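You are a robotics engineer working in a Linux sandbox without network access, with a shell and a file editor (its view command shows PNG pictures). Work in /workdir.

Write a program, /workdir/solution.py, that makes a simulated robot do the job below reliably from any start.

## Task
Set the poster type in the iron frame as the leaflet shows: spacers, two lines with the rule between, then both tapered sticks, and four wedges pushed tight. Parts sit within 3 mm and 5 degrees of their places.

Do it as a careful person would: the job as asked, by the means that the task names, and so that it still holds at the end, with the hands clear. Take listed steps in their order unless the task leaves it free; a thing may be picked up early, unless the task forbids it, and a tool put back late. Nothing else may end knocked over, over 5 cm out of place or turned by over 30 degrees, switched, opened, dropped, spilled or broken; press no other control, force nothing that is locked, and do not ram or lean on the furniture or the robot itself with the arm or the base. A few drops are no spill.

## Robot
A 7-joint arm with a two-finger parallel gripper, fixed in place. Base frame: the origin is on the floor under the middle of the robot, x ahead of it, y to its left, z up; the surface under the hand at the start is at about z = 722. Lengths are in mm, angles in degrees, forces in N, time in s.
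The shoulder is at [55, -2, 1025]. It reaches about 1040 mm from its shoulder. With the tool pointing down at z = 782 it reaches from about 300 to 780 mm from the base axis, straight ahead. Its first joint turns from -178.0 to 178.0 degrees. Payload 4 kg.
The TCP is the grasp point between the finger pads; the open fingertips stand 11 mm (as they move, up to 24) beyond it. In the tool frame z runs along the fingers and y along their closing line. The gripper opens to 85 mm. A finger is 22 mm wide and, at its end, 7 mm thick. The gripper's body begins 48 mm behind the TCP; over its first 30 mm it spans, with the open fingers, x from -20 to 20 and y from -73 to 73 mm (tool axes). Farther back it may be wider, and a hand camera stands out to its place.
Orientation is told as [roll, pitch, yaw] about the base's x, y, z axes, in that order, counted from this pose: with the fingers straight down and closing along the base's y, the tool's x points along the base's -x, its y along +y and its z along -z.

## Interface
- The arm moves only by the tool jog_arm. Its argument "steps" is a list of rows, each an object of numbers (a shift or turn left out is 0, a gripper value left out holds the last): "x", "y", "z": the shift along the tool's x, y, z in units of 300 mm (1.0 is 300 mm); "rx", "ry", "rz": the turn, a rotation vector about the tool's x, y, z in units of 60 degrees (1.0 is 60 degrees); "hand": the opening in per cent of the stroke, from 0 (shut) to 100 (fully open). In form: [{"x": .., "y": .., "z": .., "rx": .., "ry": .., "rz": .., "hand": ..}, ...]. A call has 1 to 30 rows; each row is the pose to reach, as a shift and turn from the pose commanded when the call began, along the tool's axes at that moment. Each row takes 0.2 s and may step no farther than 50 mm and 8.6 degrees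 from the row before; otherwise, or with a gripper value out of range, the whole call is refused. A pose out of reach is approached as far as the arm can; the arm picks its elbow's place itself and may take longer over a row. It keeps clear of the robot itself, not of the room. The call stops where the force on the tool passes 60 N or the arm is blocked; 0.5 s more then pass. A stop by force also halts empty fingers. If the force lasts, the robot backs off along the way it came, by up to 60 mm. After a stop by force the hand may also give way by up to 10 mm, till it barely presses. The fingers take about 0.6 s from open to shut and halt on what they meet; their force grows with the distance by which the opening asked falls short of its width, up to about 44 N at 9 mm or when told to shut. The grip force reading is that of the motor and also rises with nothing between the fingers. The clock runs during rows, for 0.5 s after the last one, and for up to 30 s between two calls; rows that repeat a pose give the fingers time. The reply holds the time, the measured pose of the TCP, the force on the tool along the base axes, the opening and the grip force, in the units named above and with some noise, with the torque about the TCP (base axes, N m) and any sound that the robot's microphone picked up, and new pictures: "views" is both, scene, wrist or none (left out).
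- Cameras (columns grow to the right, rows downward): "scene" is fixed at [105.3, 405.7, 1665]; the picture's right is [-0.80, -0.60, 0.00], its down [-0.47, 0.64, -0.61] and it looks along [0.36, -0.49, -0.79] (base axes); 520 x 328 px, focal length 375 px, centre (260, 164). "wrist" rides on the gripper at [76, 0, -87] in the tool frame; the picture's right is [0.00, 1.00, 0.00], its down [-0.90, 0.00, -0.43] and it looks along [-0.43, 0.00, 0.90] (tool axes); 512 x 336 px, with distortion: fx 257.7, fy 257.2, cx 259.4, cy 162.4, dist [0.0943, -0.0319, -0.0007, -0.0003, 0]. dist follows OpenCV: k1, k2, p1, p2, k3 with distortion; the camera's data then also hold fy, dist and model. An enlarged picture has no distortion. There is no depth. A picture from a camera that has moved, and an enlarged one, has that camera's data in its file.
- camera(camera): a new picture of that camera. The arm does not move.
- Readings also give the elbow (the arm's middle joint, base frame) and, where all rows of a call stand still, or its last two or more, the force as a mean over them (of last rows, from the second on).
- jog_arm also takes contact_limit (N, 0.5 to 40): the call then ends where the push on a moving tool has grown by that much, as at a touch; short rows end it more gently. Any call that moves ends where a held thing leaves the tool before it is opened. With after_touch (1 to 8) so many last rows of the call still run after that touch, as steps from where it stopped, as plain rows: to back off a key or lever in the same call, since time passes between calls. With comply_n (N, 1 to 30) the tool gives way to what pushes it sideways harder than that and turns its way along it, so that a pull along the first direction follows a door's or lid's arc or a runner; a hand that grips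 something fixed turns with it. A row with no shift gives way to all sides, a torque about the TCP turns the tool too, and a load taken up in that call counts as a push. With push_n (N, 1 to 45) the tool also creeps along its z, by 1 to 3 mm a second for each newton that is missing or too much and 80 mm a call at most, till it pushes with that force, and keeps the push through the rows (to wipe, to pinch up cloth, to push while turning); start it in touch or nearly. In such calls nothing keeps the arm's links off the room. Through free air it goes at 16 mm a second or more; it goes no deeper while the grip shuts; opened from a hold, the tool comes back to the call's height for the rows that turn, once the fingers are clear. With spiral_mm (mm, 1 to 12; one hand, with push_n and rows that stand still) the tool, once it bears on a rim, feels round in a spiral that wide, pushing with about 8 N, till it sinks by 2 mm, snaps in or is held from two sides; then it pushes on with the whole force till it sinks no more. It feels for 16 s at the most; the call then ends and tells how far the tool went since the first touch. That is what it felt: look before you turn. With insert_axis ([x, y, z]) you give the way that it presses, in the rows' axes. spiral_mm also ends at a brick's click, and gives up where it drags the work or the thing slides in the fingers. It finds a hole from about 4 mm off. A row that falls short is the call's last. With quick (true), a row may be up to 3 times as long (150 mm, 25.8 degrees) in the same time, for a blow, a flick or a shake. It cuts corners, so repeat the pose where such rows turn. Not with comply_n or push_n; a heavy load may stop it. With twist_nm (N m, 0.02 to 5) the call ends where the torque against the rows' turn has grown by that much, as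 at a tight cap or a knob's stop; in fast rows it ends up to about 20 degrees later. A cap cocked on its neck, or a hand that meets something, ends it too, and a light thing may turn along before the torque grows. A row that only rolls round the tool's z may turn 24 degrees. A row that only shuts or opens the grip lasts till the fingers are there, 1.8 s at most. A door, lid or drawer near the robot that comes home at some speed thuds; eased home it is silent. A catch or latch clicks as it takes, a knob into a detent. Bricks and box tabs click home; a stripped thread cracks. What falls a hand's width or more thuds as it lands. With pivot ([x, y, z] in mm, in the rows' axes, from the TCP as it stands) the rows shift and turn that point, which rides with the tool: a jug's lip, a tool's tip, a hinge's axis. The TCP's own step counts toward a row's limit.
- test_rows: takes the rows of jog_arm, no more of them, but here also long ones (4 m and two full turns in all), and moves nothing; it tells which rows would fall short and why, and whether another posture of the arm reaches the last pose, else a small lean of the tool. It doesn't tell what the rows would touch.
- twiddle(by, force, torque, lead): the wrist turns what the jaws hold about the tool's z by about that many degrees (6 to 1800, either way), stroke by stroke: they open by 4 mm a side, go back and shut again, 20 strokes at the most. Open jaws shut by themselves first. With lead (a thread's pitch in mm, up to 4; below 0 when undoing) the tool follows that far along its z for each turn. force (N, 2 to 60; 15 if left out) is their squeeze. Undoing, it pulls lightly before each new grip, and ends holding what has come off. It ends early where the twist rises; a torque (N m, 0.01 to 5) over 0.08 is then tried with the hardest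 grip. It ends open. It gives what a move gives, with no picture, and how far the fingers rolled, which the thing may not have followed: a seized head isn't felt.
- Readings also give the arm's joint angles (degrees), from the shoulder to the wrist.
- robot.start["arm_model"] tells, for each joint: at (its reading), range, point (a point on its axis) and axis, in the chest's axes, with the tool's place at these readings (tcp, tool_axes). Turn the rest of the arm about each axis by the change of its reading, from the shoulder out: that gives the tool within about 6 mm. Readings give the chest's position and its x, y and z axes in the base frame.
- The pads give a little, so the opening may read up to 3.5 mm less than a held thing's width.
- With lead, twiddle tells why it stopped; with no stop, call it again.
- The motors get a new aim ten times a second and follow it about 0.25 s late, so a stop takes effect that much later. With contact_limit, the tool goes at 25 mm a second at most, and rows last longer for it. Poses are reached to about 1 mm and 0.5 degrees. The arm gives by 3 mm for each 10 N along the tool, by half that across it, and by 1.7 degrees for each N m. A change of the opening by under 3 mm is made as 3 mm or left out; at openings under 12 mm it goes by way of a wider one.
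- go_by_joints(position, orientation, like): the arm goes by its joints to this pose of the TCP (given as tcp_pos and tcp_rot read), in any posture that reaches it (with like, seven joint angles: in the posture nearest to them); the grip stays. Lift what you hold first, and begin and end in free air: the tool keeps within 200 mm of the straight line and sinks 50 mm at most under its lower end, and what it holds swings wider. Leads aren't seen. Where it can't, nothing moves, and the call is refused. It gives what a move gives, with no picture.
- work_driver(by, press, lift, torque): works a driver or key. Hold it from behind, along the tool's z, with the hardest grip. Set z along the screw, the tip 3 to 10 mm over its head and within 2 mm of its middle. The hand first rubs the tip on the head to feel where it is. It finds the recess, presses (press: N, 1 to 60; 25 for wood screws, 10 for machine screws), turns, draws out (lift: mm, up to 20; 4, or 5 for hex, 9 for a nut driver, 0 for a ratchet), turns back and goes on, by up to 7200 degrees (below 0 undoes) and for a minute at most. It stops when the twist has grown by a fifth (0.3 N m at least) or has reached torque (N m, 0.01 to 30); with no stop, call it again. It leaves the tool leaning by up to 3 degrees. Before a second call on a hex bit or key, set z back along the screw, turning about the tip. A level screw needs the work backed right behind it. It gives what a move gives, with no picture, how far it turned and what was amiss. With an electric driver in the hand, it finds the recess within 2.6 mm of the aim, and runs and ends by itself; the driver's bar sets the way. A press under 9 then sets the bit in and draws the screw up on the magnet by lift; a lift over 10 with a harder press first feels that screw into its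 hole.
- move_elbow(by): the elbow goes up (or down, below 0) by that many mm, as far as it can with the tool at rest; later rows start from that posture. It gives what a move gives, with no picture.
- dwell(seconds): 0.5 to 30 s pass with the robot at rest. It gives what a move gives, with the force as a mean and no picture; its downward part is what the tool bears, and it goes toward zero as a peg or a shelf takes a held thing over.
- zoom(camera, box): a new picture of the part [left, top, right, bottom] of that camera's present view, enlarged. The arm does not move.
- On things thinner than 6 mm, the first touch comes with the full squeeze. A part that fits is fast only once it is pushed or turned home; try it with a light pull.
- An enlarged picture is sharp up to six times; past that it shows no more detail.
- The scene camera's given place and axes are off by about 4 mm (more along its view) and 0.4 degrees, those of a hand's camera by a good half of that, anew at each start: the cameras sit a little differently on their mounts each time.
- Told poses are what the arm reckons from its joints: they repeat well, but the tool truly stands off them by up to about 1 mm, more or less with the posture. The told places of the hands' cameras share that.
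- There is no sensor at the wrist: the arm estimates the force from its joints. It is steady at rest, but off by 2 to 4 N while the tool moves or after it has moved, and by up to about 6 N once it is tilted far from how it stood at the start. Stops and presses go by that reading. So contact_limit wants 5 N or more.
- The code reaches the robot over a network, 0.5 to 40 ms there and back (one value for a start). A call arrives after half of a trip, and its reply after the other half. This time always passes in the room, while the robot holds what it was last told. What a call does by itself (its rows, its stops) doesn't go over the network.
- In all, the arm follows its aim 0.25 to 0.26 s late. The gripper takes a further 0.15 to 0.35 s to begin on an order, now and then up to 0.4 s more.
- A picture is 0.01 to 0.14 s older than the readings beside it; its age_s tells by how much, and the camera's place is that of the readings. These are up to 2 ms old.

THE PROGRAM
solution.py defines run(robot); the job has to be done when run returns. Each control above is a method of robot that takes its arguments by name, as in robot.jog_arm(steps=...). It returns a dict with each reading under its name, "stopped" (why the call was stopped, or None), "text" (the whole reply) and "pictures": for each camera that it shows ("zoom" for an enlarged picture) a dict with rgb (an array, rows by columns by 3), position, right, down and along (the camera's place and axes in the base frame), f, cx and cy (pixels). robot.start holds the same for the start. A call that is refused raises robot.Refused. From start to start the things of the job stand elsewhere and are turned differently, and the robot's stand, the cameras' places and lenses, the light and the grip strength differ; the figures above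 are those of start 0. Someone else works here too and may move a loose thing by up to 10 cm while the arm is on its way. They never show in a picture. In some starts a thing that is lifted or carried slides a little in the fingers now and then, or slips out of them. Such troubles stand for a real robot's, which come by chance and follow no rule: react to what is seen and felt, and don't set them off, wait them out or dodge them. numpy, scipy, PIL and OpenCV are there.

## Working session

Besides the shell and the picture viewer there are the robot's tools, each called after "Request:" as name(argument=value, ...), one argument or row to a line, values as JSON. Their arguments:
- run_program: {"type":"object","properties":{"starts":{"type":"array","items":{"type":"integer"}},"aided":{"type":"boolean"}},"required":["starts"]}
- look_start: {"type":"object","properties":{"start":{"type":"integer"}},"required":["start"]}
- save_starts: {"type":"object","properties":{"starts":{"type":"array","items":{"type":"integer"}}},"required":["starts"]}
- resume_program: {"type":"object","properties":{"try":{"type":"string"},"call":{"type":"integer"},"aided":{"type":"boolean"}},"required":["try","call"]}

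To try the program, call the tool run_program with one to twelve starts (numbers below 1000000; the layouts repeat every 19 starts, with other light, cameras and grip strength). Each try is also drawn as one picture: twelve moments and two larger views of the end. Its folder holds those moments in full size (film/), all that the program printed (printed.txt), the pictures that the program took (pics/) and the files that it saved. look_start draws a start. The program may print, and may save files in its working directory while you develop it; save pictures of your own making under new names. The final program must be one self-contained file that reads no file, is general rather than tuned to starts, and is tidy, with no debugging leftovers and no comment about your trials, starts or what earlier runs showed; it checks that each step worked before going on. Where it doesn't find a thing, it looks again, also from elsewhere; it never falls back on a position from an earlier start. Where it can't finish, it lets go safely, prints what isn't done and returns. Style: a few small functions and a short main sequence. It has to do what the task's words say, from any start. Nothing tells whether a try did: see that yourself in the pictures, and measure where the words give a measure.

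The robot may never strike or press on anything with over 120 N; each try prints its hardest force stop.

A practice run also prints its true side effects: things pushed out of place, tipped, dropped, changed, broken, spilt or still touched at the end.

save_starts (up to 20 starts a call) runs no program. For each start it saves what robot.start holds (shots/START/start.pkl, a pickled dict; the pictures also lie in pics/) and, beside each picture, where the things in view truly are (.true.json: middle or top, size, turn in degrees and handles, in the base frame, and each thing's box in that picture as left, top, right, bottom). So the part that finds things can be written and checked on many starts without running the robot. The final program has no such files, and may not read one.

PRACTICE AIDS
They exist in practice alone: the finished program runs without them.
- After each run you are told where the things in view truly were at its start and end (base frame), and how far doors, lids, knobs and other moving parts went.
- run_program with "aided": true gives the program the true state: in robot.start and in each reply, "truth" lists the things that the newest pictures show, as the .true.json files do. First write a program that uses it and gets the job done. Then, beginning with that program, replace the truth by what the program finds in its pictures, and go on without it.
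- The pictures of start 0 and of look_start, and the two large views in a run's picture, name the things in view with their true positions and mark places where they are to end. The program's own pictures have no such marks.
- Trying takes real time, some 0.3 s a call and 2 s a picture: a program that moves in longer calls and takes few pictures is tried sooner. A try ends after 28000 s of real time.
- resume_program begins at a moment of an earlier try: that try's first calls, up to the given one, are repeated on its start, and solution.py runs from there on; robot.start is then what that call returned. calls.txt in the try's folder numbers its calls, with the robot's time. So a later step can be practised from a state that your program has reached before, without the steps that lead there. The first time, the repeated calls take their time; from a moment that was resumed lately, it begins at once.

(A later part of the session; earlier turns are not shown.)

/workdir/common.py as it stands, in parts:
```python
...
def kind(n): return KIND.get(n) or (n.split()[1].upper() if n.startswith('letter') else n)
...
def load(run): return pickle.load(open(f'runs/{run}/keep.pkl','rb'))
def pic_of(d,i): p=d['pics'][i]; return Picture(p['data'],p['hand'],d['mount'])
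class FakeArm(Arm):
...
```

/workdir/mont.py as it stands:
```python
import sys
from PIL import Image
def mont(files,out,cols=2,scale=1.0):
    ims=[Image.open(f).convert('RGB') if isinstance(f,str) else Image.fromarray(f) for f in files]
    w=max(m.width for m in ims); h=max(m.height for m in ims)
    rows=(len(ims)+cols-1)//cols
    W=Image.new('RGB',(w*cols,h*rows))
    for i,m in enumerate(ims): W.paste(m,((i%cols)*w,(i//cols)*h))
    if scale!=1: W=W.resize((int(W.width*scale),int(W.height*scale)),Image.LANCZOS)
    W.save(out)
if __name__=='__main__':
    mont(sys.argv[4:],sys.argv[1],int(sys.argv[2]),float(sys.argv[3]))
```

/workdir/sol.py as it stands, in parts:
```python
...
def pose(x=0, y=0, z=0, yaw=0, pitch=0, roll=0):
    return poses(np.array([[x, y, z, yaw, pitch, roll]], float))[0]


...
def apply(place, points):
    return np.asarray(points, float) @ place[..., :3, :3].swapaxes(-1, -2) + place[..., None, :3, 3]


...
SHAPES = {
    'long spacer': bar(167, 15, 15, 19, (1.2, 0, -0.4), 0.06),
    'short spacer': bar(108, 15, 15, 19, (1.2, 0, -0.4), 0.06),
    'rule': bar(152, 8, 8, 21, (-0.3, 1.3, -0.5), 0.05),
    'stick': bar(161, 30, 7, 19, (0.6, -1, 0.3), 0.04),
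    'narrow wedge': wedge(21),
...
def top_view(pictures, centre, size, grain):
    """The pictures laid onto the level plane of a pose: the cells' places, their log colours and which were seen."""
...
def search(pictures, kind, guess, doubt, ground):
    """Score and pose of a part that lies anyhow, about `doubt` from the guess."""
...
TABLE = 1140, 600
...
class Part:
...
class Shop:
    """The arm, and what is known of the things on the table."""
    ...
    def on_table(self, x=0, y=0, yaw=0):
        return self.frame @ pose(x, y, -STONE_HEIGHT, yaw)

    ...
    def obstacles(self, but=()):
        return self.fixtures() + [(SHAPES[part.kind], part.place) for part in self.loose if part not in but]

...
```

```bash
cd /workdir && export OMP_NUM_THREADS=1; for r in 118 119 120 121 122; do python t_rec.py 019_start$r None 8 | cut -c1-130 | grep -v "^       grip" | awk 'NR<=45'; done | head -150
```

```text
start118 0 long spacer  Mishap('test drop')
    trace 40 long s 0.61 at [-162.  -43.  -14.] up [0. 0. 1.] err 1 tilt 0/180
    trace 40 long s 0.59 at [-162.  -43.  -14.] up [0. 0. 1.] err 0 tilt 0/180
    exam 43 long s 0.61 at [-162.  -43.  -15.] up [0. 0. 1.] err 0 tilt 0/180
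start118 1 short spacer  Mishap('test drop')
    trace 62 short  0.46 at [18.  5. 10.] up [0. 0. 1.] err 1 tilt 0/0
    exam 65 short  0.53 at [18.  5.  9.] up [0. 0. 1.] err 1 tilt 0/0
start118 4 L  Mishap('test drop')
    trace 89 L 0.76 at [-169.  -18.  -13.] up [0. 0. 1.] None
    trace 89 L 0.74 at [-169.  -18.  -12.] up [0. 0. 1.] None
    exam 92 L 0.84 at [-170.  -18.  -12.] up [0. 0. 1.] None
start118 8 N  Mishap('test drop')
    trace 121 N 0.73 at [50. 58. 36.] up [0. 0. 1.] err 0 tilt 0/0
    exam 124 N 0.76 at [50. 57. 35.] up [-0.  0.  1.] err 1 tilt 2/0
start118 11 stick  Mishap('test drop')
    trace 148 stick 0.43 at [-81.  11.  32.] up [0. 0. 1.] err 1 tilt 0/0
    exam 151 stick 0.49 at [-81.  11.  33.] up [-0. -0.  1.] err 1 tilt 0/0
start118 12 stick  Mishap('test drop')
    trace 169 stick 0.31 at [179.  69. -14.] up [-0.1  1.   0. ] err 0 tilt 89/90
    trace 169 stick 0.37 at [179.  69. -15.] up [-0.1  1.   0. ] err 1 tilt 89/90
    exam 172 stick 0.38 at [179.  69. -15.] up [-0.1  1.   0. ] err 0 tilt 89/90
    exam 175 stick 0.40 at [261.  50. -15.] up [-0.1 -1.   0. ] err 1 tilt 90/90
    exam 178 stick 0.40 at [261.  49. -15.] up [-0.1 -1.   0. ] err 1 tilt 90/90
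    exam 181 stick 0.39 at [261.  49. -15.] up [-0.1 -1.   0. ] err 1 tilt 89/90
    exam 184 stick 0.37 at [260.  49. -15.] up [-0.1 -1.   0. ] err 1 tilt 89/90
start118 12 stick  Mishap('it could not be stood up')
    trace 199 stick 0.38 at [261. -40. -15.] up [0. 0. 1.] err 1 tilt 0/0
    trace 199 stick 0.38 at [260. -40. -15.] up [0. 0. 1.] err 1 tilt 0/0
start118 13 narrow wedge  Mishap('test drop')
    trace 220 narrow 0.64 at [-31. -80.  20.] up [ 0.1 -0.9  0.3] err 1 tilt 71/74
    exam 223 narrow 0.79 at [-31. -80.  20.] up [ 0.2 -0.9  0.3] err 1 tilt 73/74
start118 13 narrow wedge  Mishap('the grip missed')
    trace 238 narrow 0.63 at [-32. -81.  21.] up [ 0.2 -0.9  0.3] err 1 tilt 72/75
    exam 241 narrow 0.82 at [-32. -81.  20.] up [ 0.2 -0.9  0.3] err 1 tilt 74/75
start118 13 narrow wedge  Mishap('the grip missed')
    trace 256 narrow 0.64 at [-30. -82.  21.] up [ 0.2 -0.9  0.3] err 1 tilt 72/77
    exam 259 narrow 0.80 at [-31. -81.  21.] up [ 0.2 -0.9  0.2] err 1 tilt 76/77
start118 13 narrow wedge  Mishap('the grip missed')
    trace 274 narrow 0.63 at [-25. -82.  21.] up [ 0.3 -0.9  0.3] err 0 tilt 75/78
    exam 277 narrow 0.82 at [-25. -82.  21.] up [ 0.3 -0.9  0.3] err 1 tilt 75/78
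    exam 280 narrow 0.62 at [229. -41. -16.] up [-0.1 -1.   0. ] err 1 tilt 89/90
start118 14 narrow wedge  Mishap('test drop')
    trace 301 narrow 0.86 at [102.  72.  27.] up [ 0.3 -0.2  0.9] err 38 tilt 19/0
    exam 304 narrow 0.98 at [102.  70.  26.] up [ 0.3 -0.   1. ] err 36 tilt 15/0
    exam 307 narrow 0.89 at [228.  78. -14.] up [-0.   0.1  1. ] err 140 tilt 8/0
start119 0 long spacer  Mishap('test drop')
    trace 41 long s 0.59 at [-103.  -25.   19.] up [0.1 1.  0.1] err 0 tilt 86/87
    exam 44 long s 0.65 at [-103.  -26.   19.] up [-0.1  1.   0. ] err 1 tilt 90/87
    exam 47 long s 0.76 at [-462.  -40.  -17.] up [-0. -1.  0.] err 1 tilt 89/90
    exam 50 long s 0.74 at [-462.  -41.  -15.] up [-0.  0.  1.] err 1 tilt 1/0
start119 1 short spacer  Mishap('test drop')
    trace 68 short  0.54 at [-51.  74.  25.] up [0.1 0.2 1. ] err 156 tilt 12/90
    trace 68 short  0.55 at [-196.   36.  -16.] up [-0. -1.  0.] err 1 tilt 90/90
    exam 71 short  0.58 at [-197.   36.  -17.] up [0. 1. 0.] err 1 tilt 90/90
    exam 74 short  0.64 at [-400.  -39.  -17.] up [0. 1. 0.] err 0 tilt 89/90
    exam 77 short  0.62 at [-400.  -40.  -15.] up [0. 0. 1.] err 1 tilt 1/0
start119 3 A  Mishap('test drop')
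    trace 98 A 0.39 at [185. 161.  57.] up [ 1. -0.  0.] err 200 tilt 89/90
    exam 101 A 0.35 at [180. 157.  80.] up [ 0.  0. -1.] err 204 tilt 180/90
start119 3 A  Mishap('the grip missed')
    trace 116 A 0.42 at [185. 157.  75.] up [-0.  0. -1.] err 202 tilt 179/90
    exam 119 A 0.36 at [184. 165.  80.] up [ 1.  0. -0.] err 211 tilt 92/90
start119 3 A  Mishap('the grip missed')
    trace 134 A 0.46 at [104. 166.  75.] up [-0.1  0.7 -0.8] err 219 tilt 139/90
    exam 137 A 0.32 at [ 92. 173.  78.] up [-1.  0.  0.] err 230 tilt 90/90
start119 3 A  Mishap('the grip missed')
    trace 152 A 0.39 at [124. 160.  79.] up [-0.  0. -1.] err 210 tilt 178/90
    exam 155 A 0.35 at [164. 159.  80.] up [ 0.  0. -1.] err 204 tilt 179/90
start119 3 A  Mishap('the grip missed')
    trace 170 A 0.37 at [122. 162.  78.] up [ 0.  0. -1.] err 212 tilt 178/90
start120 2 Y  Mishap('test drop')
    trace 46 Y 0.32 at [-267.   94.    4.] up [ 0.8 -0.5 -0.3] err 3 tilt 105/90
    exam 49 Y 0.47 at [-267.   97.    5.] up [-0.9  0.5  0. ] err 1 tilt 89/90
    exam 52 Y 0.55 at [-400.  -69.   -4.] up [-1. -0.  0.] err 0 tilt 90/90
    exam 55 Y 0.82 at [-400.  -70.  -13.] up [0. 0. 1.] err 1 tilt 1/0
start120 4 L  Mishap('test drop')
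    trace 76 L 0.31 at [-76.  41.  31.] up [-0.  0. -1.] err 77 tilt 180/180
    exam 79 L 0.42 at [-75.  44.  32.] up [-0.1  0.   1. ] err 80 tilt 8/180
start120 4 L  Mishap('the grip missed')
    trace 94 L 0.40 at [-35. -22.  10.] up [-0.  0. -1.] err 3 tilt 180/180
    exam 97 L 0.53 at [-36. -23.  11.] up [ 0.  0. -1.] err 2 tilt 180/180
start120 4 L  Mishap('a finger met something')
    trace 112 L 0.39 at [-35. -22.  11.] up [-0.  0. -1.] err 2 tilt 180/180
    exam 115 L 0.53 at [-35. -23.  11.] up [-0.  0. -1.] err 1 tilt 180/180
start120 4 L  Mishap('a finger met something')
    trace 130 L 0.38 at [-35. -23.  11.] up [-0. -0. -1.] err 2 tilt 179/180
    exam 133 L 0.53 at [-35. -23.  11.] up [ 0. -0. -1.] err 2 tilt 180/180
    exam 136 L 0.53 at [-190. -159.   -8.] up [-1.  0.  0.] err 1 tilt 90/90
start120 5 C  Mishap('test drop')
    trace 157 C 0.80 at [ 14. -29.  12.] up [-0. -0.  1.] err 1 tilt 2/0
    exam 160 C 1.01 at [ 14. -28.  12.] up [0. 0. 1.] err 1 tilt 1/0
start120 6 rule  Mishap('test drop')
    trace 178 rule 0.38 at [160. -45.   3.] up [ 0.3 -0.9  0.1] err 2 tilt 85/95
    exam 181 rule 0.45 at [159. -45.   3.] up [0.3 0.9 0.2] err 2 tilt 81/95
    exam 184 rule 0.42 at [262.  80. -20.] up [0. 1. 0.] err 2 tilt 89/90
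    exam 187 rule 0.43 at [261.  80. -13.] up [0. 0. 1.] err 1 tilt 0/180
start120 9 I  Mishap('test drop')
    trace 212 I 0.36 at [-81.  33.  31.] up [-0. -0. -1.] err 296 tilt 178/90
    exam 215 I 0.41 at [-78.  44.  38.] up [-0.  0.  1.] err 301 tilt 0/90
start120 9 I  Mishap('the grip missed')
    trace 230 I 0.39 at [-37.  28.  48.] up [-0.  1.  0.] err 342 tilt 90/90
    exam 233 I 0.42 at [-51.  44.  41.] up [0.1 0.1 1. ] err 328 tilt 10/90
start120 9 I  Mishap('the grip missed')
    trace 248 I 0.41 at [-16.  28.  49.] up [0. 1. 0.] err 363 tilt 90/90
    exam 251 I 0.42 at [-5. 44. 45.] up [ 0.  -0.1  1. ] err 374 tilt 4/90
start120 9 I  Mishap('the grip missed')
    trace 266 I 0.45 at [-29.  28.  37.] up [ 0. -0.  1.] err 348 tilt 1/90
    exam 269 I 0.48 at [-5. 45. 38.] up [0. 0. 1.] err 373 tilt 2/90
start120 9 I  Mishap('the grip missed')
    trace 284 I 0.44 at [-29.  28.  36.] up [ 0. -0.  1.] err 348 tilt 1/90
start121 1 short spacer  Mishap('test drop')
    trace 43 short  0.49 at [-51.  74.  25.] up [0.1 0.2 1. ] err 135 tilt 12/90
    trace 43 short  0.47 at [-172.   28.  -16.] up [0. 1. 0.] err 0 tilt 90/90
    exam 46 short  0.41 at [-52.  75.  27.] up [-0.  -0.1  1. ] err 136 tilt 7/90
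start121 1 short spacer  Mishap('the grip missed')
    trace 61 short  0.50 at [-52.  74.  25.] up [0.1 0.2 1. ] err 135 tilt 12/90
    trace 61 short  0.46 at [-172.   29.  -16.] up [0. 1. 0.] err 0 tilt 90/90
    exam 64 short  0.42 at [-52.  75.  27.] up [0.  0.1 1. ] err 135 tilt 7/90
start121 1 short spacer  Mishap('the grip missed')
    trace 79 short  0.49 at [-52.  74.  25.] up [-0.1 -0.2  1. ] err 135 tilt 12/90
    trace 79 short  0.48 at [-172.   29.  -16.] up [0. 1. 0.] err 0 tilt 90/90
    exam 82 short  0.43 at [-52.  75.  28.] up [-0.  -0.1  1. ] err 136 tilt 7/90
start122 1 short spacer  Mishap('test drop')
    trace 45 short  0.60 at [74. 46. 14.] up [-0.1 -1.   0. ] err 1 tilt 88/92
    exam 48 short  0.63 at [74. 46. 14.] up [0.1 1.  0.1] err 1 tilt 86/92
    exam 51 short  0.62 at [440.  -9. -17.] up [-0. -1.  0.] err 1 tilt 88/90
    exam 54 short  0.61 at [410.  21. -15.] up [ 0. -0.  1.] err 1 tilt 2/0
start122 3 A  Mishap('the grip missed')
    trace 75 A 0.71 at [-144. -202.  -13.] up [0. 0. 1.] err 1 tilt 1/0
    trace 75 A 0.75 at [-144. -202.  -13.] up [0. 0. 1.] err 1 tilt 1/0
    exam 78 A 0.81 at [-144. -202.  -12.] up [0. 0. 1.] err 0 tilt 0/0
start122 5 C  Mishap('test drop')
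    trace 99 C 0.46 at [-281.  -58.   -6.] up [-1. -0.  0.] err 2 tilt 90/90
    exam 102 C 0.51 at [-282.  -58.   -5.] up [-1. -0.  0.] err 1 tilt 90/90
    exam 105 C 0.53 at [-280.  -39.   -5.] up [-1. -0. -0.] err 2 tilt 90/90
    exam 108 C 0.79 at [-310.  -10.  -12.] up [0. 0. 1.] err 1 tilt 0/0
start122 6 rule  Mishap('test drop')
    trace 126 rule 0.34 at [154. -16.   9.] up [-0.3 -0.7  0.6] err 5 tilt 51/97
    exam 129 rule 0.55 at [152. -16.   4.] up [0.3 0.9 0.2] err 1 tilt 76/97
    exam 132 rule 0.43 at [259.  80. -19.] up [-0.  1.  0.] err 1 tilt 90/90
    exam 135 rule 0.43 at [292.  80. -13.] up [0. 0. 1.] None
start122 9 I  Mishap('test drop')
    trace 160 I 0.45 at [-171.    7.  -14.] up [ 0. -0. -1.] None
    exam 163 I 0.44 at [-171.    8.  -13.] up [ 0.  0. -1.] None
    exam 166 I 0.41 at [-220.  -10.  -13.] up [ 0. -0. -1.] None
    exam 169 I 0.51 at [-251.  -40.    1.] up [-0. -1.  0.] err 1 tilt 90/90
    exam 172 I 0.78 at [-250.  -40.  -12.] up [0. 0. 1.] err 0 tilt 0/0
start122 10 &  Mishap('test drop')
    trace 190 & 0.68 at [78. 21. 24.] up [-0.  -0.6  0.8] err 1 tilt 40/42
    exam 193 & 0.88 at [77. 21. 25.] up [ 0.  -0.7  0.8] err 1 tilt 41/42
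```

```bash
cd /workdir && export OMP_NUM_THREADS=1; cp -r src src_v4; cat > t_tr.py <<'E'
from common import *
import re
def shop_of(d,i):
    p=d['pics'][i]; sh=Shop.__new__(Shop); sh.arm=FakeArm(p['hand']); sh.frame=d['frame']; sh.leaflet=p['leaflet'] if p['leaflet'] is not None else d['leaflet']
    sh.loose=[Part(k,pl.copy(),s) for k,pl,s in p['loose']]; sh.placed=dict(p['placed']); sh.load=None; sh.seen={}; sh.scores={}; return sh
def cases(pattern='runs/019_*'):
    out=[]
    for run in sorted(glob.glob(pattern)):
        d=load(run[5:]); pic=0; fresh=False
        for l in open(run+'/log.txt'):
            m=re.search(r'#\d+ pic (\d+)',l)
            if m: pic=int(m.group(1))
            if l.startswith('! set_part'): fresh='test drop' in l or 'slipped' in l
            if l.strip().startswith('> trace') and fresh:
                fresh=False; sh=shop_of(d,pic); part=[p for p in sh.loose if not p.sure][-1]
                known=[apply(pl,[[0,0,10]])[0] for s,pl in sh.obstacles(but=[part]) if s is SHAPES[part.kind]]
                T=[q for p in d['pics'][pic-13:pic+1] for q in p['truth'] or [] if kind(q['name'])==part.kind and all(np.linalg.norm(q['centre']-k)>12 for k in known)]
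                out.append(dict(run=run[5:],pic=pic,kind=part.kind,q=T[0] if T else None,d=d))
    return out
def setup(c):
    sh=shop_of(c['d'],c['pic']); part=[p for p in sh.loose if not p.sure][-1]
    ps=[pic_of(c['d'],i) for i in range(c['pic']-13,c['pic']+1)]
    return sh,(ps[:7],ps[7:]),part
if __name__=='__main__':
    C=cases()
    for n,c in enumerate(C):
        sh,sw,part=setup(c); q=c['q']
        print(n,c['run'][-3:],c['pic'],c['kind'],q and (apply(np.linalg.inv(sh.frame),[q['centre']])[0].round(),q['tilt'],int(np.linalg.norm(q['centre'][:2]-part.place[:2,3]))))
    c=C[int(sys.argv[1])]; sh,sw,part=setup(c)
    pts,col,seen=top_view(sw[0]+sw[1],sh.on_table(-40,40)@pose(z=10),TABLE,1.0)
    cv2.imwrite('v/a.png',np.clip(np.exp(col)-20,0,255)[::-1,:,::-1].astype('u1'))
E
python t_tr.py 16
```

```text
0 118 40 long spacer (array([-161.,  -43.,  -15.]), 180, 52)
1 118 62 short spacer (array([19.,  5., 10.]), 0, 54)
2 118 89 L None
3 118 121 N (array([49., 58., 35.]), 0, 86)
4 118 148 stick (array([-80.,  12.,  33.]), 0, 86)
5 118 169 stick (array([179.,  69., -15.]), 90, 53)
6 118 220 narrow wedge (array([-30., -80.,  21.]), 74, 12)
7 118 301 narrow wedge None
8 119 41 long spacer (array([-103.,  -25.,   19.]), 87, 101)
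9 119 68 short spacer (array([-196.,   36.,  -17.]), 90, 147)
10 119 98 A (array([167., -33.,   8.]), 90, 41)
11 120 46 Y (array([-268.,   97.,    6.]), 90, 60)
12 120 76 L (array([-36., -23.,  12.]), 180, 125)
13 120 157 C (array([ 14., -28.,  12.]), 0, 77)
14 120 178 rule (array([159., -45.,   4.]), 95, 41)
15 120 212 I (array([-374.,   23.,  -14.]), 90, 139)
16 121 43 short spacer (array([-172.,   29.,  -17.]), 90, 98)
17 122 45 short spacer (array([73., 46., 15.]), 92, 127)
18 122 99 C (array([-282.,  -59.,   -5.]), 90, 51)
19 122 126 rule (array([150., -16.,   5.]), 97, 124)
20 122 160 I None
21 122 190 & (array([77., 21., 25.]), 42, 8)
22 122 214 stick (array([-51., -31.,  33.]), 0, 71)
23 122 235 stick (array([162.,   2.,   9.]), 97, 50)
24 123 41 long spacer (array([-146.,   71.,   11.]), 82, 24)
25 123 83 rule (array([338.,   8.,   7.]), 0, 61)
26 123 118 stick (array([-45., -19.,  33.]), 0, 93)
27 123 139 stick (array([180.,  -3., -15.]), 90, 142)
28 123 187 narrow wedge None
29 123 214 wide wedge (array([166.,  52., -14.]), 0, 125)
30 123 254 wide wedge None
```

View /workdir/v/a.png

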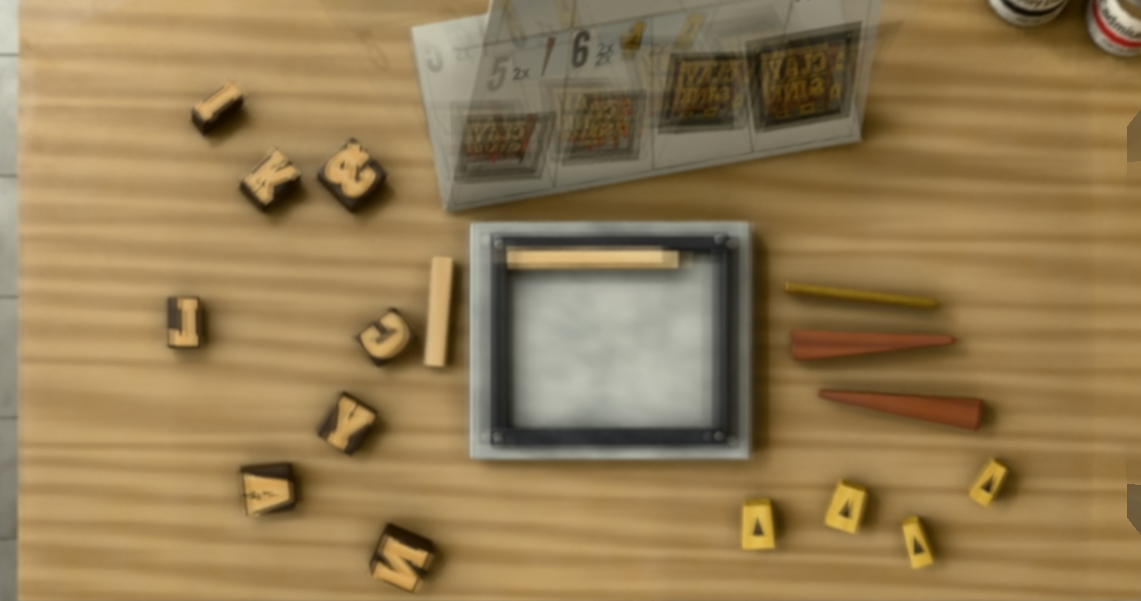

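```bash
cd /workdir && export OMP_NUM_THREADS=1; python t_rec.py 019_start118 [14] 30 | cut -c1-130; cat > t_o.py <<'E'
from common import *
d=load(sys.argv[1]); ims=[]
for i in map(int,sys.argv[2:]): ims.append(d['pics'][i]['data']['rgb'])
while len(ims)%3: ims.append(0*ims[0])
cv2.imwrite('v/a.png',np.vstack([np.hstack(ims[i:i+3]) for i in range(0,len(ims),3)])[...,::-1])
E
python t_o.py 019_start118 302 303 304 305 306 307
```

```text
start118 14 narrow wedge  Mishap('test drop')
    trace 301 narrow 0.86 at [102.  72.  27.] up [ 0.3 -0.2  0.9] err 38 tilt 19/0
    exam 304 narrow 0.98 at [102.  70.  26.] up [ 0.3 -0.   1. ] err 36 tilt 15/0
       grip tilt 15 w=42.0 o=56 False up=[0. 0. 1.] -> 58.0
    exam 307 narrow 0.89 at [228.  78. -14.] up [-0.   0.1  1. ] err 140 tilt 8/0
       grip tilt 8 w=42.0 o=56 False up=[0. 0. 1.] -> 58.0
    exam 310 narrow 0.90 at [231.  81. -14.] up [0.  0.1 1. ] err 143 tilt 8/0
       grip tilt 8 w=42.0 o=56 False up=[0. 0. 1.] -> 58.0
    exam 313 narrow 0.91 at [231.  82. -14.] up [0.  0.1 1. ] err 143 tilt 7/0
       grip tilt 7 w=42.0 o=56 False up=[0. 0. 1.] -> 58.0
    exam 316 narrow 0.90 at [230.  81. -14.] up [-0.   0.1  1. ] err 142 tilt 7/0
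       grip tilt 7 w=42.0 o=56 False up=[0. 0. 1.] -> 58.0
    exam 319 narrow 0.91 at [230.  81. -14.] up [0.  0.1 1. ] err 143 tilt 8/0
       grip tilt 8 w=42.0 o=56 False up=[0. 0. 1.] -> 58.0
start118 14 narrow wedge  Mishap('it could not be stood up')
    trace 334 narrow 0.82 at [232.  83. -14.] up [0. 0. 1.] err 145 tilt 0/0
    trace 334 narrow 0.82 at [232.  83. -14.] up [ 0. -0.  1.] err 145 tilt 2/0
    exam 337 narrow 0.90 at [231.  82. -14.] up [-0.   0.1  1. ] err 144 tilt 8/0
       grip tilt 8 w=42.0 o=56 False up=[0. 0. 1.] -> 58.8
    exam 340 narrow 0.91 at [231.  81. -14.] up [0.  0.1 1. ] err 144 tilt 7/0
       grip tilt 7 w=42.0 o=56 False up=[0. 0. 1.] -> 58.0
    exam 343 narrow 0.91 at [232.  82. -14.] up [0.  0.1 1. ] err 145 tilt 7/0
       grip tilt 7 w=42.0 o=56 False up=[0. 0. 1.] -> 58.0
    exam 346 narrow 0.91 at [231.  81. -14.] up [0.  0.1 1. ] err 144 tilt 8/0
       grip tilt 8 w=42.0 o=56 False up=[0. 0. 1.] -> 58.8
    exam 349 narrow 0.91 at [231.  81. -14.] up [-0.   0.1  1. ] err 143 tilt 7/0
       grip tilt 7 w=42.0 o=56 False up=[0. 0. 1.] -> 58.0
    exam 352 narrow 0.91 at [230.  81. -14.] up [-0.   0.1  1. ] err 143 tilt 7/0
       grip tilt 7 w=42.0 o=56 False up=[0. 0. 1.] -> 58.0
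start118 14 narrow wedge  Mishap('it could not be stood up')
    trace 367 narrow 0.78 at [231.  82. -14.] up [ 0. -0.  1.] err 144 tilt 2/0
    trace 367 narrow 0.78 at [231.  83. -14.] up [ 0. -0.  1.] err 144 tilt 2/0
    exam 370 narrow 0.90 at [230.  81. -14.] up [0.  0.1 1. ] err 143 tilt 8/0
       grip tilt 8 w=42.0 o=56 False up=[0. 0. 1.] -> 58.8
    exam 373 narrow 0.90 at [232.  82. -14.] up [-0.   0.1  1. ] err 144 tilt 7/0
       grip tilt 7 w=42.0 o=56 False up=[0. 0. 1.] -> 58.0
    exam 376 narrow 0.93 at [231.  81. -14.] up [0.  0.1 1. ] err 143 tilt 8/0
       grip tilt 8 w=42.0 o=56 False up=[0. 0. 1.] -> 58.8
    exam 379 narrow 0.89 at [230.  80. -14.] up [0.  0.1 1. ] err 142 tilt 8/0
       grip tilt 8 w=42.0 o=56 False up=[0. 0. 1.] -> 58.0
    exam 382 narrow 0.90 at [231.  82. -14.] up [-0.   0.1  1. ] err 143 tilt 7/0
       grip tilt 7 w=42.0 o=56 False up=[0. 0. 1.] -> 58.0
    exam 385 narrow 0.92 at [231.  80. -14.] up [0.  0.1 1. ] err 143 tilt 8/0
       grip tilt 8 w=42.0 o=56 False up=[0. 0. 1.] -> 58.0
start118 14 narrow wedge  Mishap('it could not be stood up')
    trace 400 narrow 0.82 at [232.  84. -14.] up [0. 0. 1.] err 145 tilt 0/0
    trace 400 narrow 0.82 at [232.  84. -14.] up [0. 0. 1.] err 145 tilt 0/0
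    exam 403 narrow 0.94 at [231.  83. -14.] up [0.  0.1 1. ] err 144 tilt 8/0
       grip tilt 8 w=42.0 o=56 False up=[0. 0. 1.] -> 58.8
    exam 406 narrow 0.92 at [231.  82. -14.] up [0.  0.1 1. ] err 144 tilt 7/0
       grip tilt 7 w=42.0 o=56 False up=[0. 0. 1.] -> 58.8
    exam 409 narrow 0.90 at [230.  82. -14.] up [0.  0.2 1. ] err 143 tilt 9/0
       grip tilt 9 w=42.0 o=56 False up=[0. 0. 1.] -> 58.0
    exam 412 narrow 0.88 at [231.  82. -14.] up [0.  0.1 1. ] err 144 tilt 7/0
       grip tilt 7 w=42.0 o=56 False up=[0. 0. 1.] -> 58.0
    exam 415 narrow 0.90 at [231.  82. -14.] up [0.  0.1 1. ] err 143 tilt 8/0
       grip tilt 8 w=42.0 o=56 False up=[0. 0. 1.] -> 58.0
    exam 418 narrow 0.90 at [231.  81. -14.] up [0.  0.1 1. ] err 143 tilt 8/0
```

View /workdir/v/a.png

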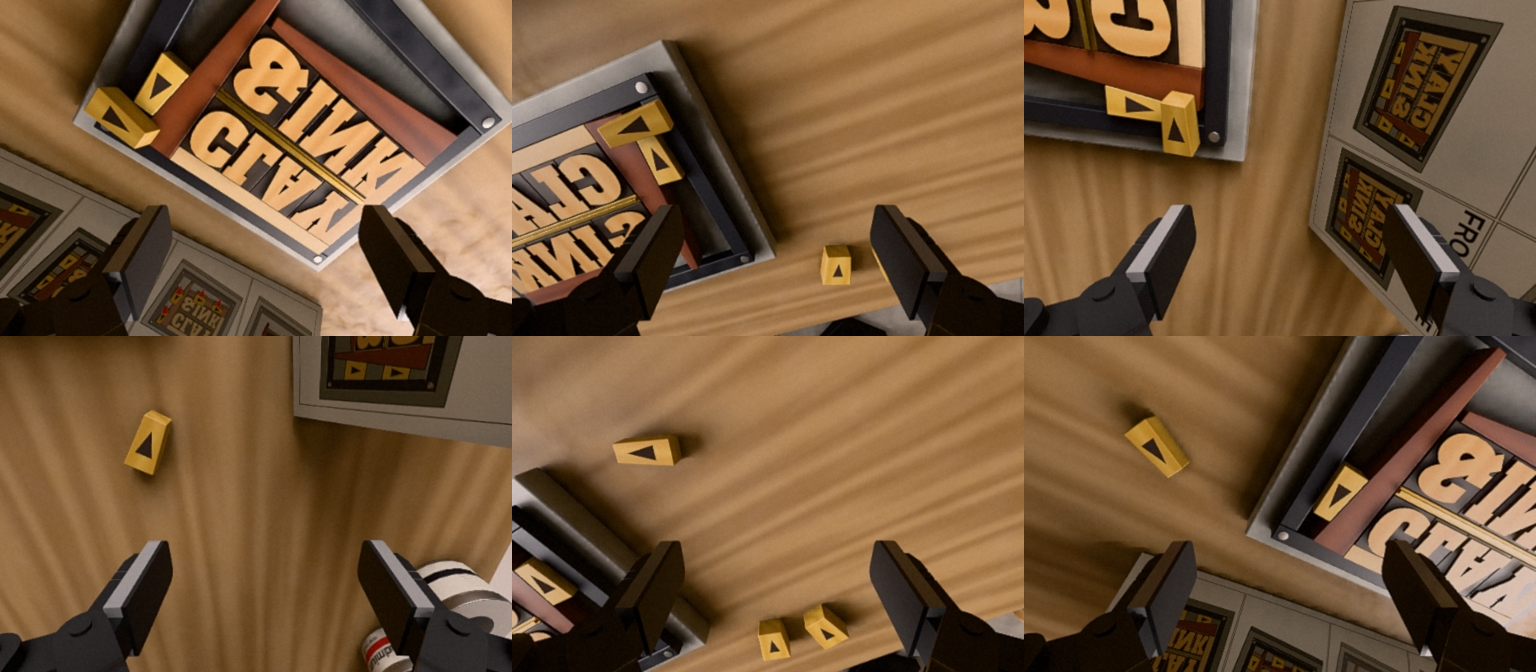

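```bash
cd /workdir && export OMP_NUM_THREADS=1; awk '/pic 223$/{f=1} f&&n<14{print;n++}' runs/019_start118/log.txt | cut -c1-230; echo; awk '/pic 97$/{f=1} f&&n<13{print;n++}' runs/019_start120/log.txt | cut -c1-230; echo;  awk '/pic 133$/{f=1} f&&n<16{print;n++}' runs/019_start120/log.txt | cut -c1-230; grep -n "set_part" runs/019_start122/log.txt | grep '!' | cut -c1-80 | tail -22; python t_o.py 019_start118 221 222 223; cp v/a.png v/b.png; python t_o.py 019_start120 95 96 97; python -c "
import cv2,numpy as np; cv2.imwrite('v/a.png',np.vstack([cv2.imread('v/b.png'),cv2.imread('v/a.png')]))"
```

```text
        #967 pic 223
        > search [,,] narrow wedge [ -36.9  -73.5   17.4 -139.4   -8.5  -71. ] 10 
        < search [0.79,[ -36.8  -73.5   17.5 -139.6   -9.4  -73.1]]
      #968 t=1875 move0  [-44.7  20.9 117.8  19.1   0.1   0.2] F [0.8, 0.0, 0.5] w 85.3 0.1 j3 -22.2 j7 102.1 e 1366  out of reach, approached as far as the arm can=row 1
      #969 t=1878 jog_12  [-44.5 -68.8  82.8 -46.6 -16.7  -9.7] F [-0.39, 1.47, 0.84] w 85.3 0.1 j3 0.5 j7 42.7 e 1349 
    < approach Grip([-42.1 -79.9  47.4 -46.8 -16.6  -9.8] held=[ -9.5   0.  -26.5 -90.    0.  -90. ] w=42.0 o=74 False up=[ 0. -1.  0.])
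    #970 t=1879 jog_3  [-43.6 -72.1  71.3 -47.  -17.  -10.1] F [0.47, 1.17, 0.08] w 74.4 0.0 j3 0.6 j7 42.6 e 1343 
    #971 t=1880 jog_2  [-44.4 -71.   71.6 -46.7 -16.7  -9.6] F [0.0, 0.4, 0.8] w 74.4 0.0 j3 0.5 j7 42.6 e 1345 
    #972 t=1882 jog_11 6 [-42.4 -80.5  47.1 -46.6 -16.2  -9.9] F [0.85, 0.63, -0.62] w 74.4 0.1 j3 0.4 j7 42.8 e 1336 
    #973 t=1884 jog_3  [-39.9 -73.8  53.8 -47.2 -15.7  -8.9] F [5.61, -2.2, 10.39] w 0.0 25.0 j3 0.6 j7 42.6 e 1340 
    #974 t=1886 jog_3  [-39.9 -74.   53.7 -47.3 -15.7  -8.9] F [-0.48, 1.32, 1.24] w 74.4 0.2 j3 0.6 j7 42.6 e 1340 
  ! take Mishap('the grip missed')
! set_part Mishap('the grip missed')
> free_hand 

        #362 pic 97
        > search [,,] L [-35.  -22.1  21.4   1.3   0.  180. ] 10 
        < search [0.53,[-35.6 -22.6  22.3   2.2   0.  180. ]]
      #363 t=708 move0  [-71.7  73.  107.4  32.5   0.3   0.2] F [-0.4, -0.4, -0.7] w 84.8 0.0 j3 -15.9 j7 108.4 e 1297  out of reach, approached as far as the arm can=row 1
      #364 t=711 jog_10  [-92.1 -37.4  71.9   2.5 -44.9  -0. ] F [-0.78, -1.15, 0.34] w 84.8 0.1 j3 13.1 j7 45.1 e 1263 
    < approach Grip([-46.2 -36.1  26.    2.3 -45.   -0. ] held=[  5.3   0.  -10.5   0.   45.  180. ] w=50.0 o=82 False up=[-1.  0. -0.])
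    #365 t=712 jog_3  [-70.  -37.2  50.2   2.1 -45.1  -0.1] F [-0.07, -1.8, 1.87] w 81.9 0.0 j3 13.5 j7 44.0 e 1254 
    #366 t=715 jog_14 6 [-47.8 -35.8  28.8   1.6 -45.    0.8] F [-2.88, -1.02, 8.12] w 81.9 0.0 j3 15.3 j7 43.0 e 1244 stopped in row 14: TOUCH
  ! take Mishap('a finger met something')
! set_part Mishap('a finger met something')
> free_hand 
  #367 t=717 jog_5  [-48.1 -36.1  71.5   1.7 -45.    0.6] F [-1.22, -0.57, 1.1] w 81.9 0.1 j3 14.9 j7 45.6 e 1273 
> inspect 

        #454 pic 133
        > search [,,] L [ -34.7  -22.5   22.7 -176.1    0.3 -179.3] 10 
        < search [0.53,[ -35.5  -22.6   22.2    2.8   -0.1 -180. ]]
      #455 t=908 jog_10  [-93.1 -25.4  72.1   2.7 -45.1   0.3] F [-0.81, -2.25, 1.48] w 84.8 0.1 j3 3.1 j7 40.9 e 1261 
    < approach Grip([-46.7 -23.2  25.8   2.8 -45.1   0. ] held=[  5.3   0.  -10.5   0.   45.  180. ] w=50.0 o=57 False up=[-1.  0. -0.])
    #456 t=909 jog_3  [-70.4 -24.1  50.1   2.7 -45.2  -0.4] F [0.2, -1.31, 1.46] w 56.7 0.1 j3 3.6 j7 40.2 e 1251 
    #457 t=910 jog_2  [-70.7 -24.5  49.4   2.7 -45.    0.3] F [-0.2, -1.7, 1.0] w 56.7 0.1 j3 3.7 j7 39.6 e 1253 
    #458 t=913 jog_14 6 [-46.5 -23.7  26.1   3.  -45.3  -0.3] F [-2.89, -3.3, 2.27] w 56.7 0.1 j3 4.4 j7 38.7 e 1241 
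    #459 t=915 jog_3  [-47.2 -23.1  26.1   2.9 -45.3  -0.2] F [-1.05, -2.17, 1.44] w 49.9 28.3 j3 4.5 j7 38.7 e 1241 
    #460 t=917 jog_5  [-47.1 -23.3  72.    2.9 -45.3  -0.2] F [-1.11, -2.3, 0.99] w 49.9 28.2 j3 3.9 j7 41.6 e 1270 
  > put_aside 
    #461 t=921 jog_15  [-176.2 -152.2   72.    30.    45.1    0.1] F [-0.97, 3.19, 1.5] w 49.9 27.9 j3 -45.9 j7 116.5 e 1243 
    #462 t=923 move0  [-176.  -151.9   72.    30.    45.     0.1] F [1.2, 2.0, 1.1] w 49.9 28.2 j3 -13.0 j7 144.0 e 1299  out of reach, approached as far as the arm can=row 1
    #463 t=924 jog_3  [-177.4 -152.9   33.    30.    45.     0.1] F [1.67, 3.53, -0.88] w 49.9 27.7 j3 -13.6 j7 146.2 e 1272 
    #464 t=925 jog_2  [-176.3 -152.2   33.2   30.    45.     0.1] F [1.5, 3.5, 0.2] w 49.9 28.0 j3 -13.6 j7 146.2 e 1272 
    #465 t=928 jog_13 6 [-176.7 -152.1    3.2   29.9   45.1    0. ] F [0.8, 2.58, 4.12] w 49.9 27.9 j3 -12.9 j7 148.4 e 1250 
157:! set_part Mishap('test drop')
396:! set_part Mishap('the grip missed')
554:! set_part Mishap('test drop')
726:! set_part Mishap('test drop')
1019:! set_part Mishap('test drop')
1217:! set_part Mishap('test drop')
1358:! set_part Mishap('test drop')
1469:! set_part Mishap('test drop')
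1700:! set_part Mishap('it could not be stood up')
1930:! set_part Mishap('it could not be stood up')
2162:! set_part Mishap('it could not be stood up')
2389:! set_part Mishap('it could not be stood up')
2621:! set_part Mishap('it could not be stood up')
2854:! set_part Mishap('it could not be stood up')
```

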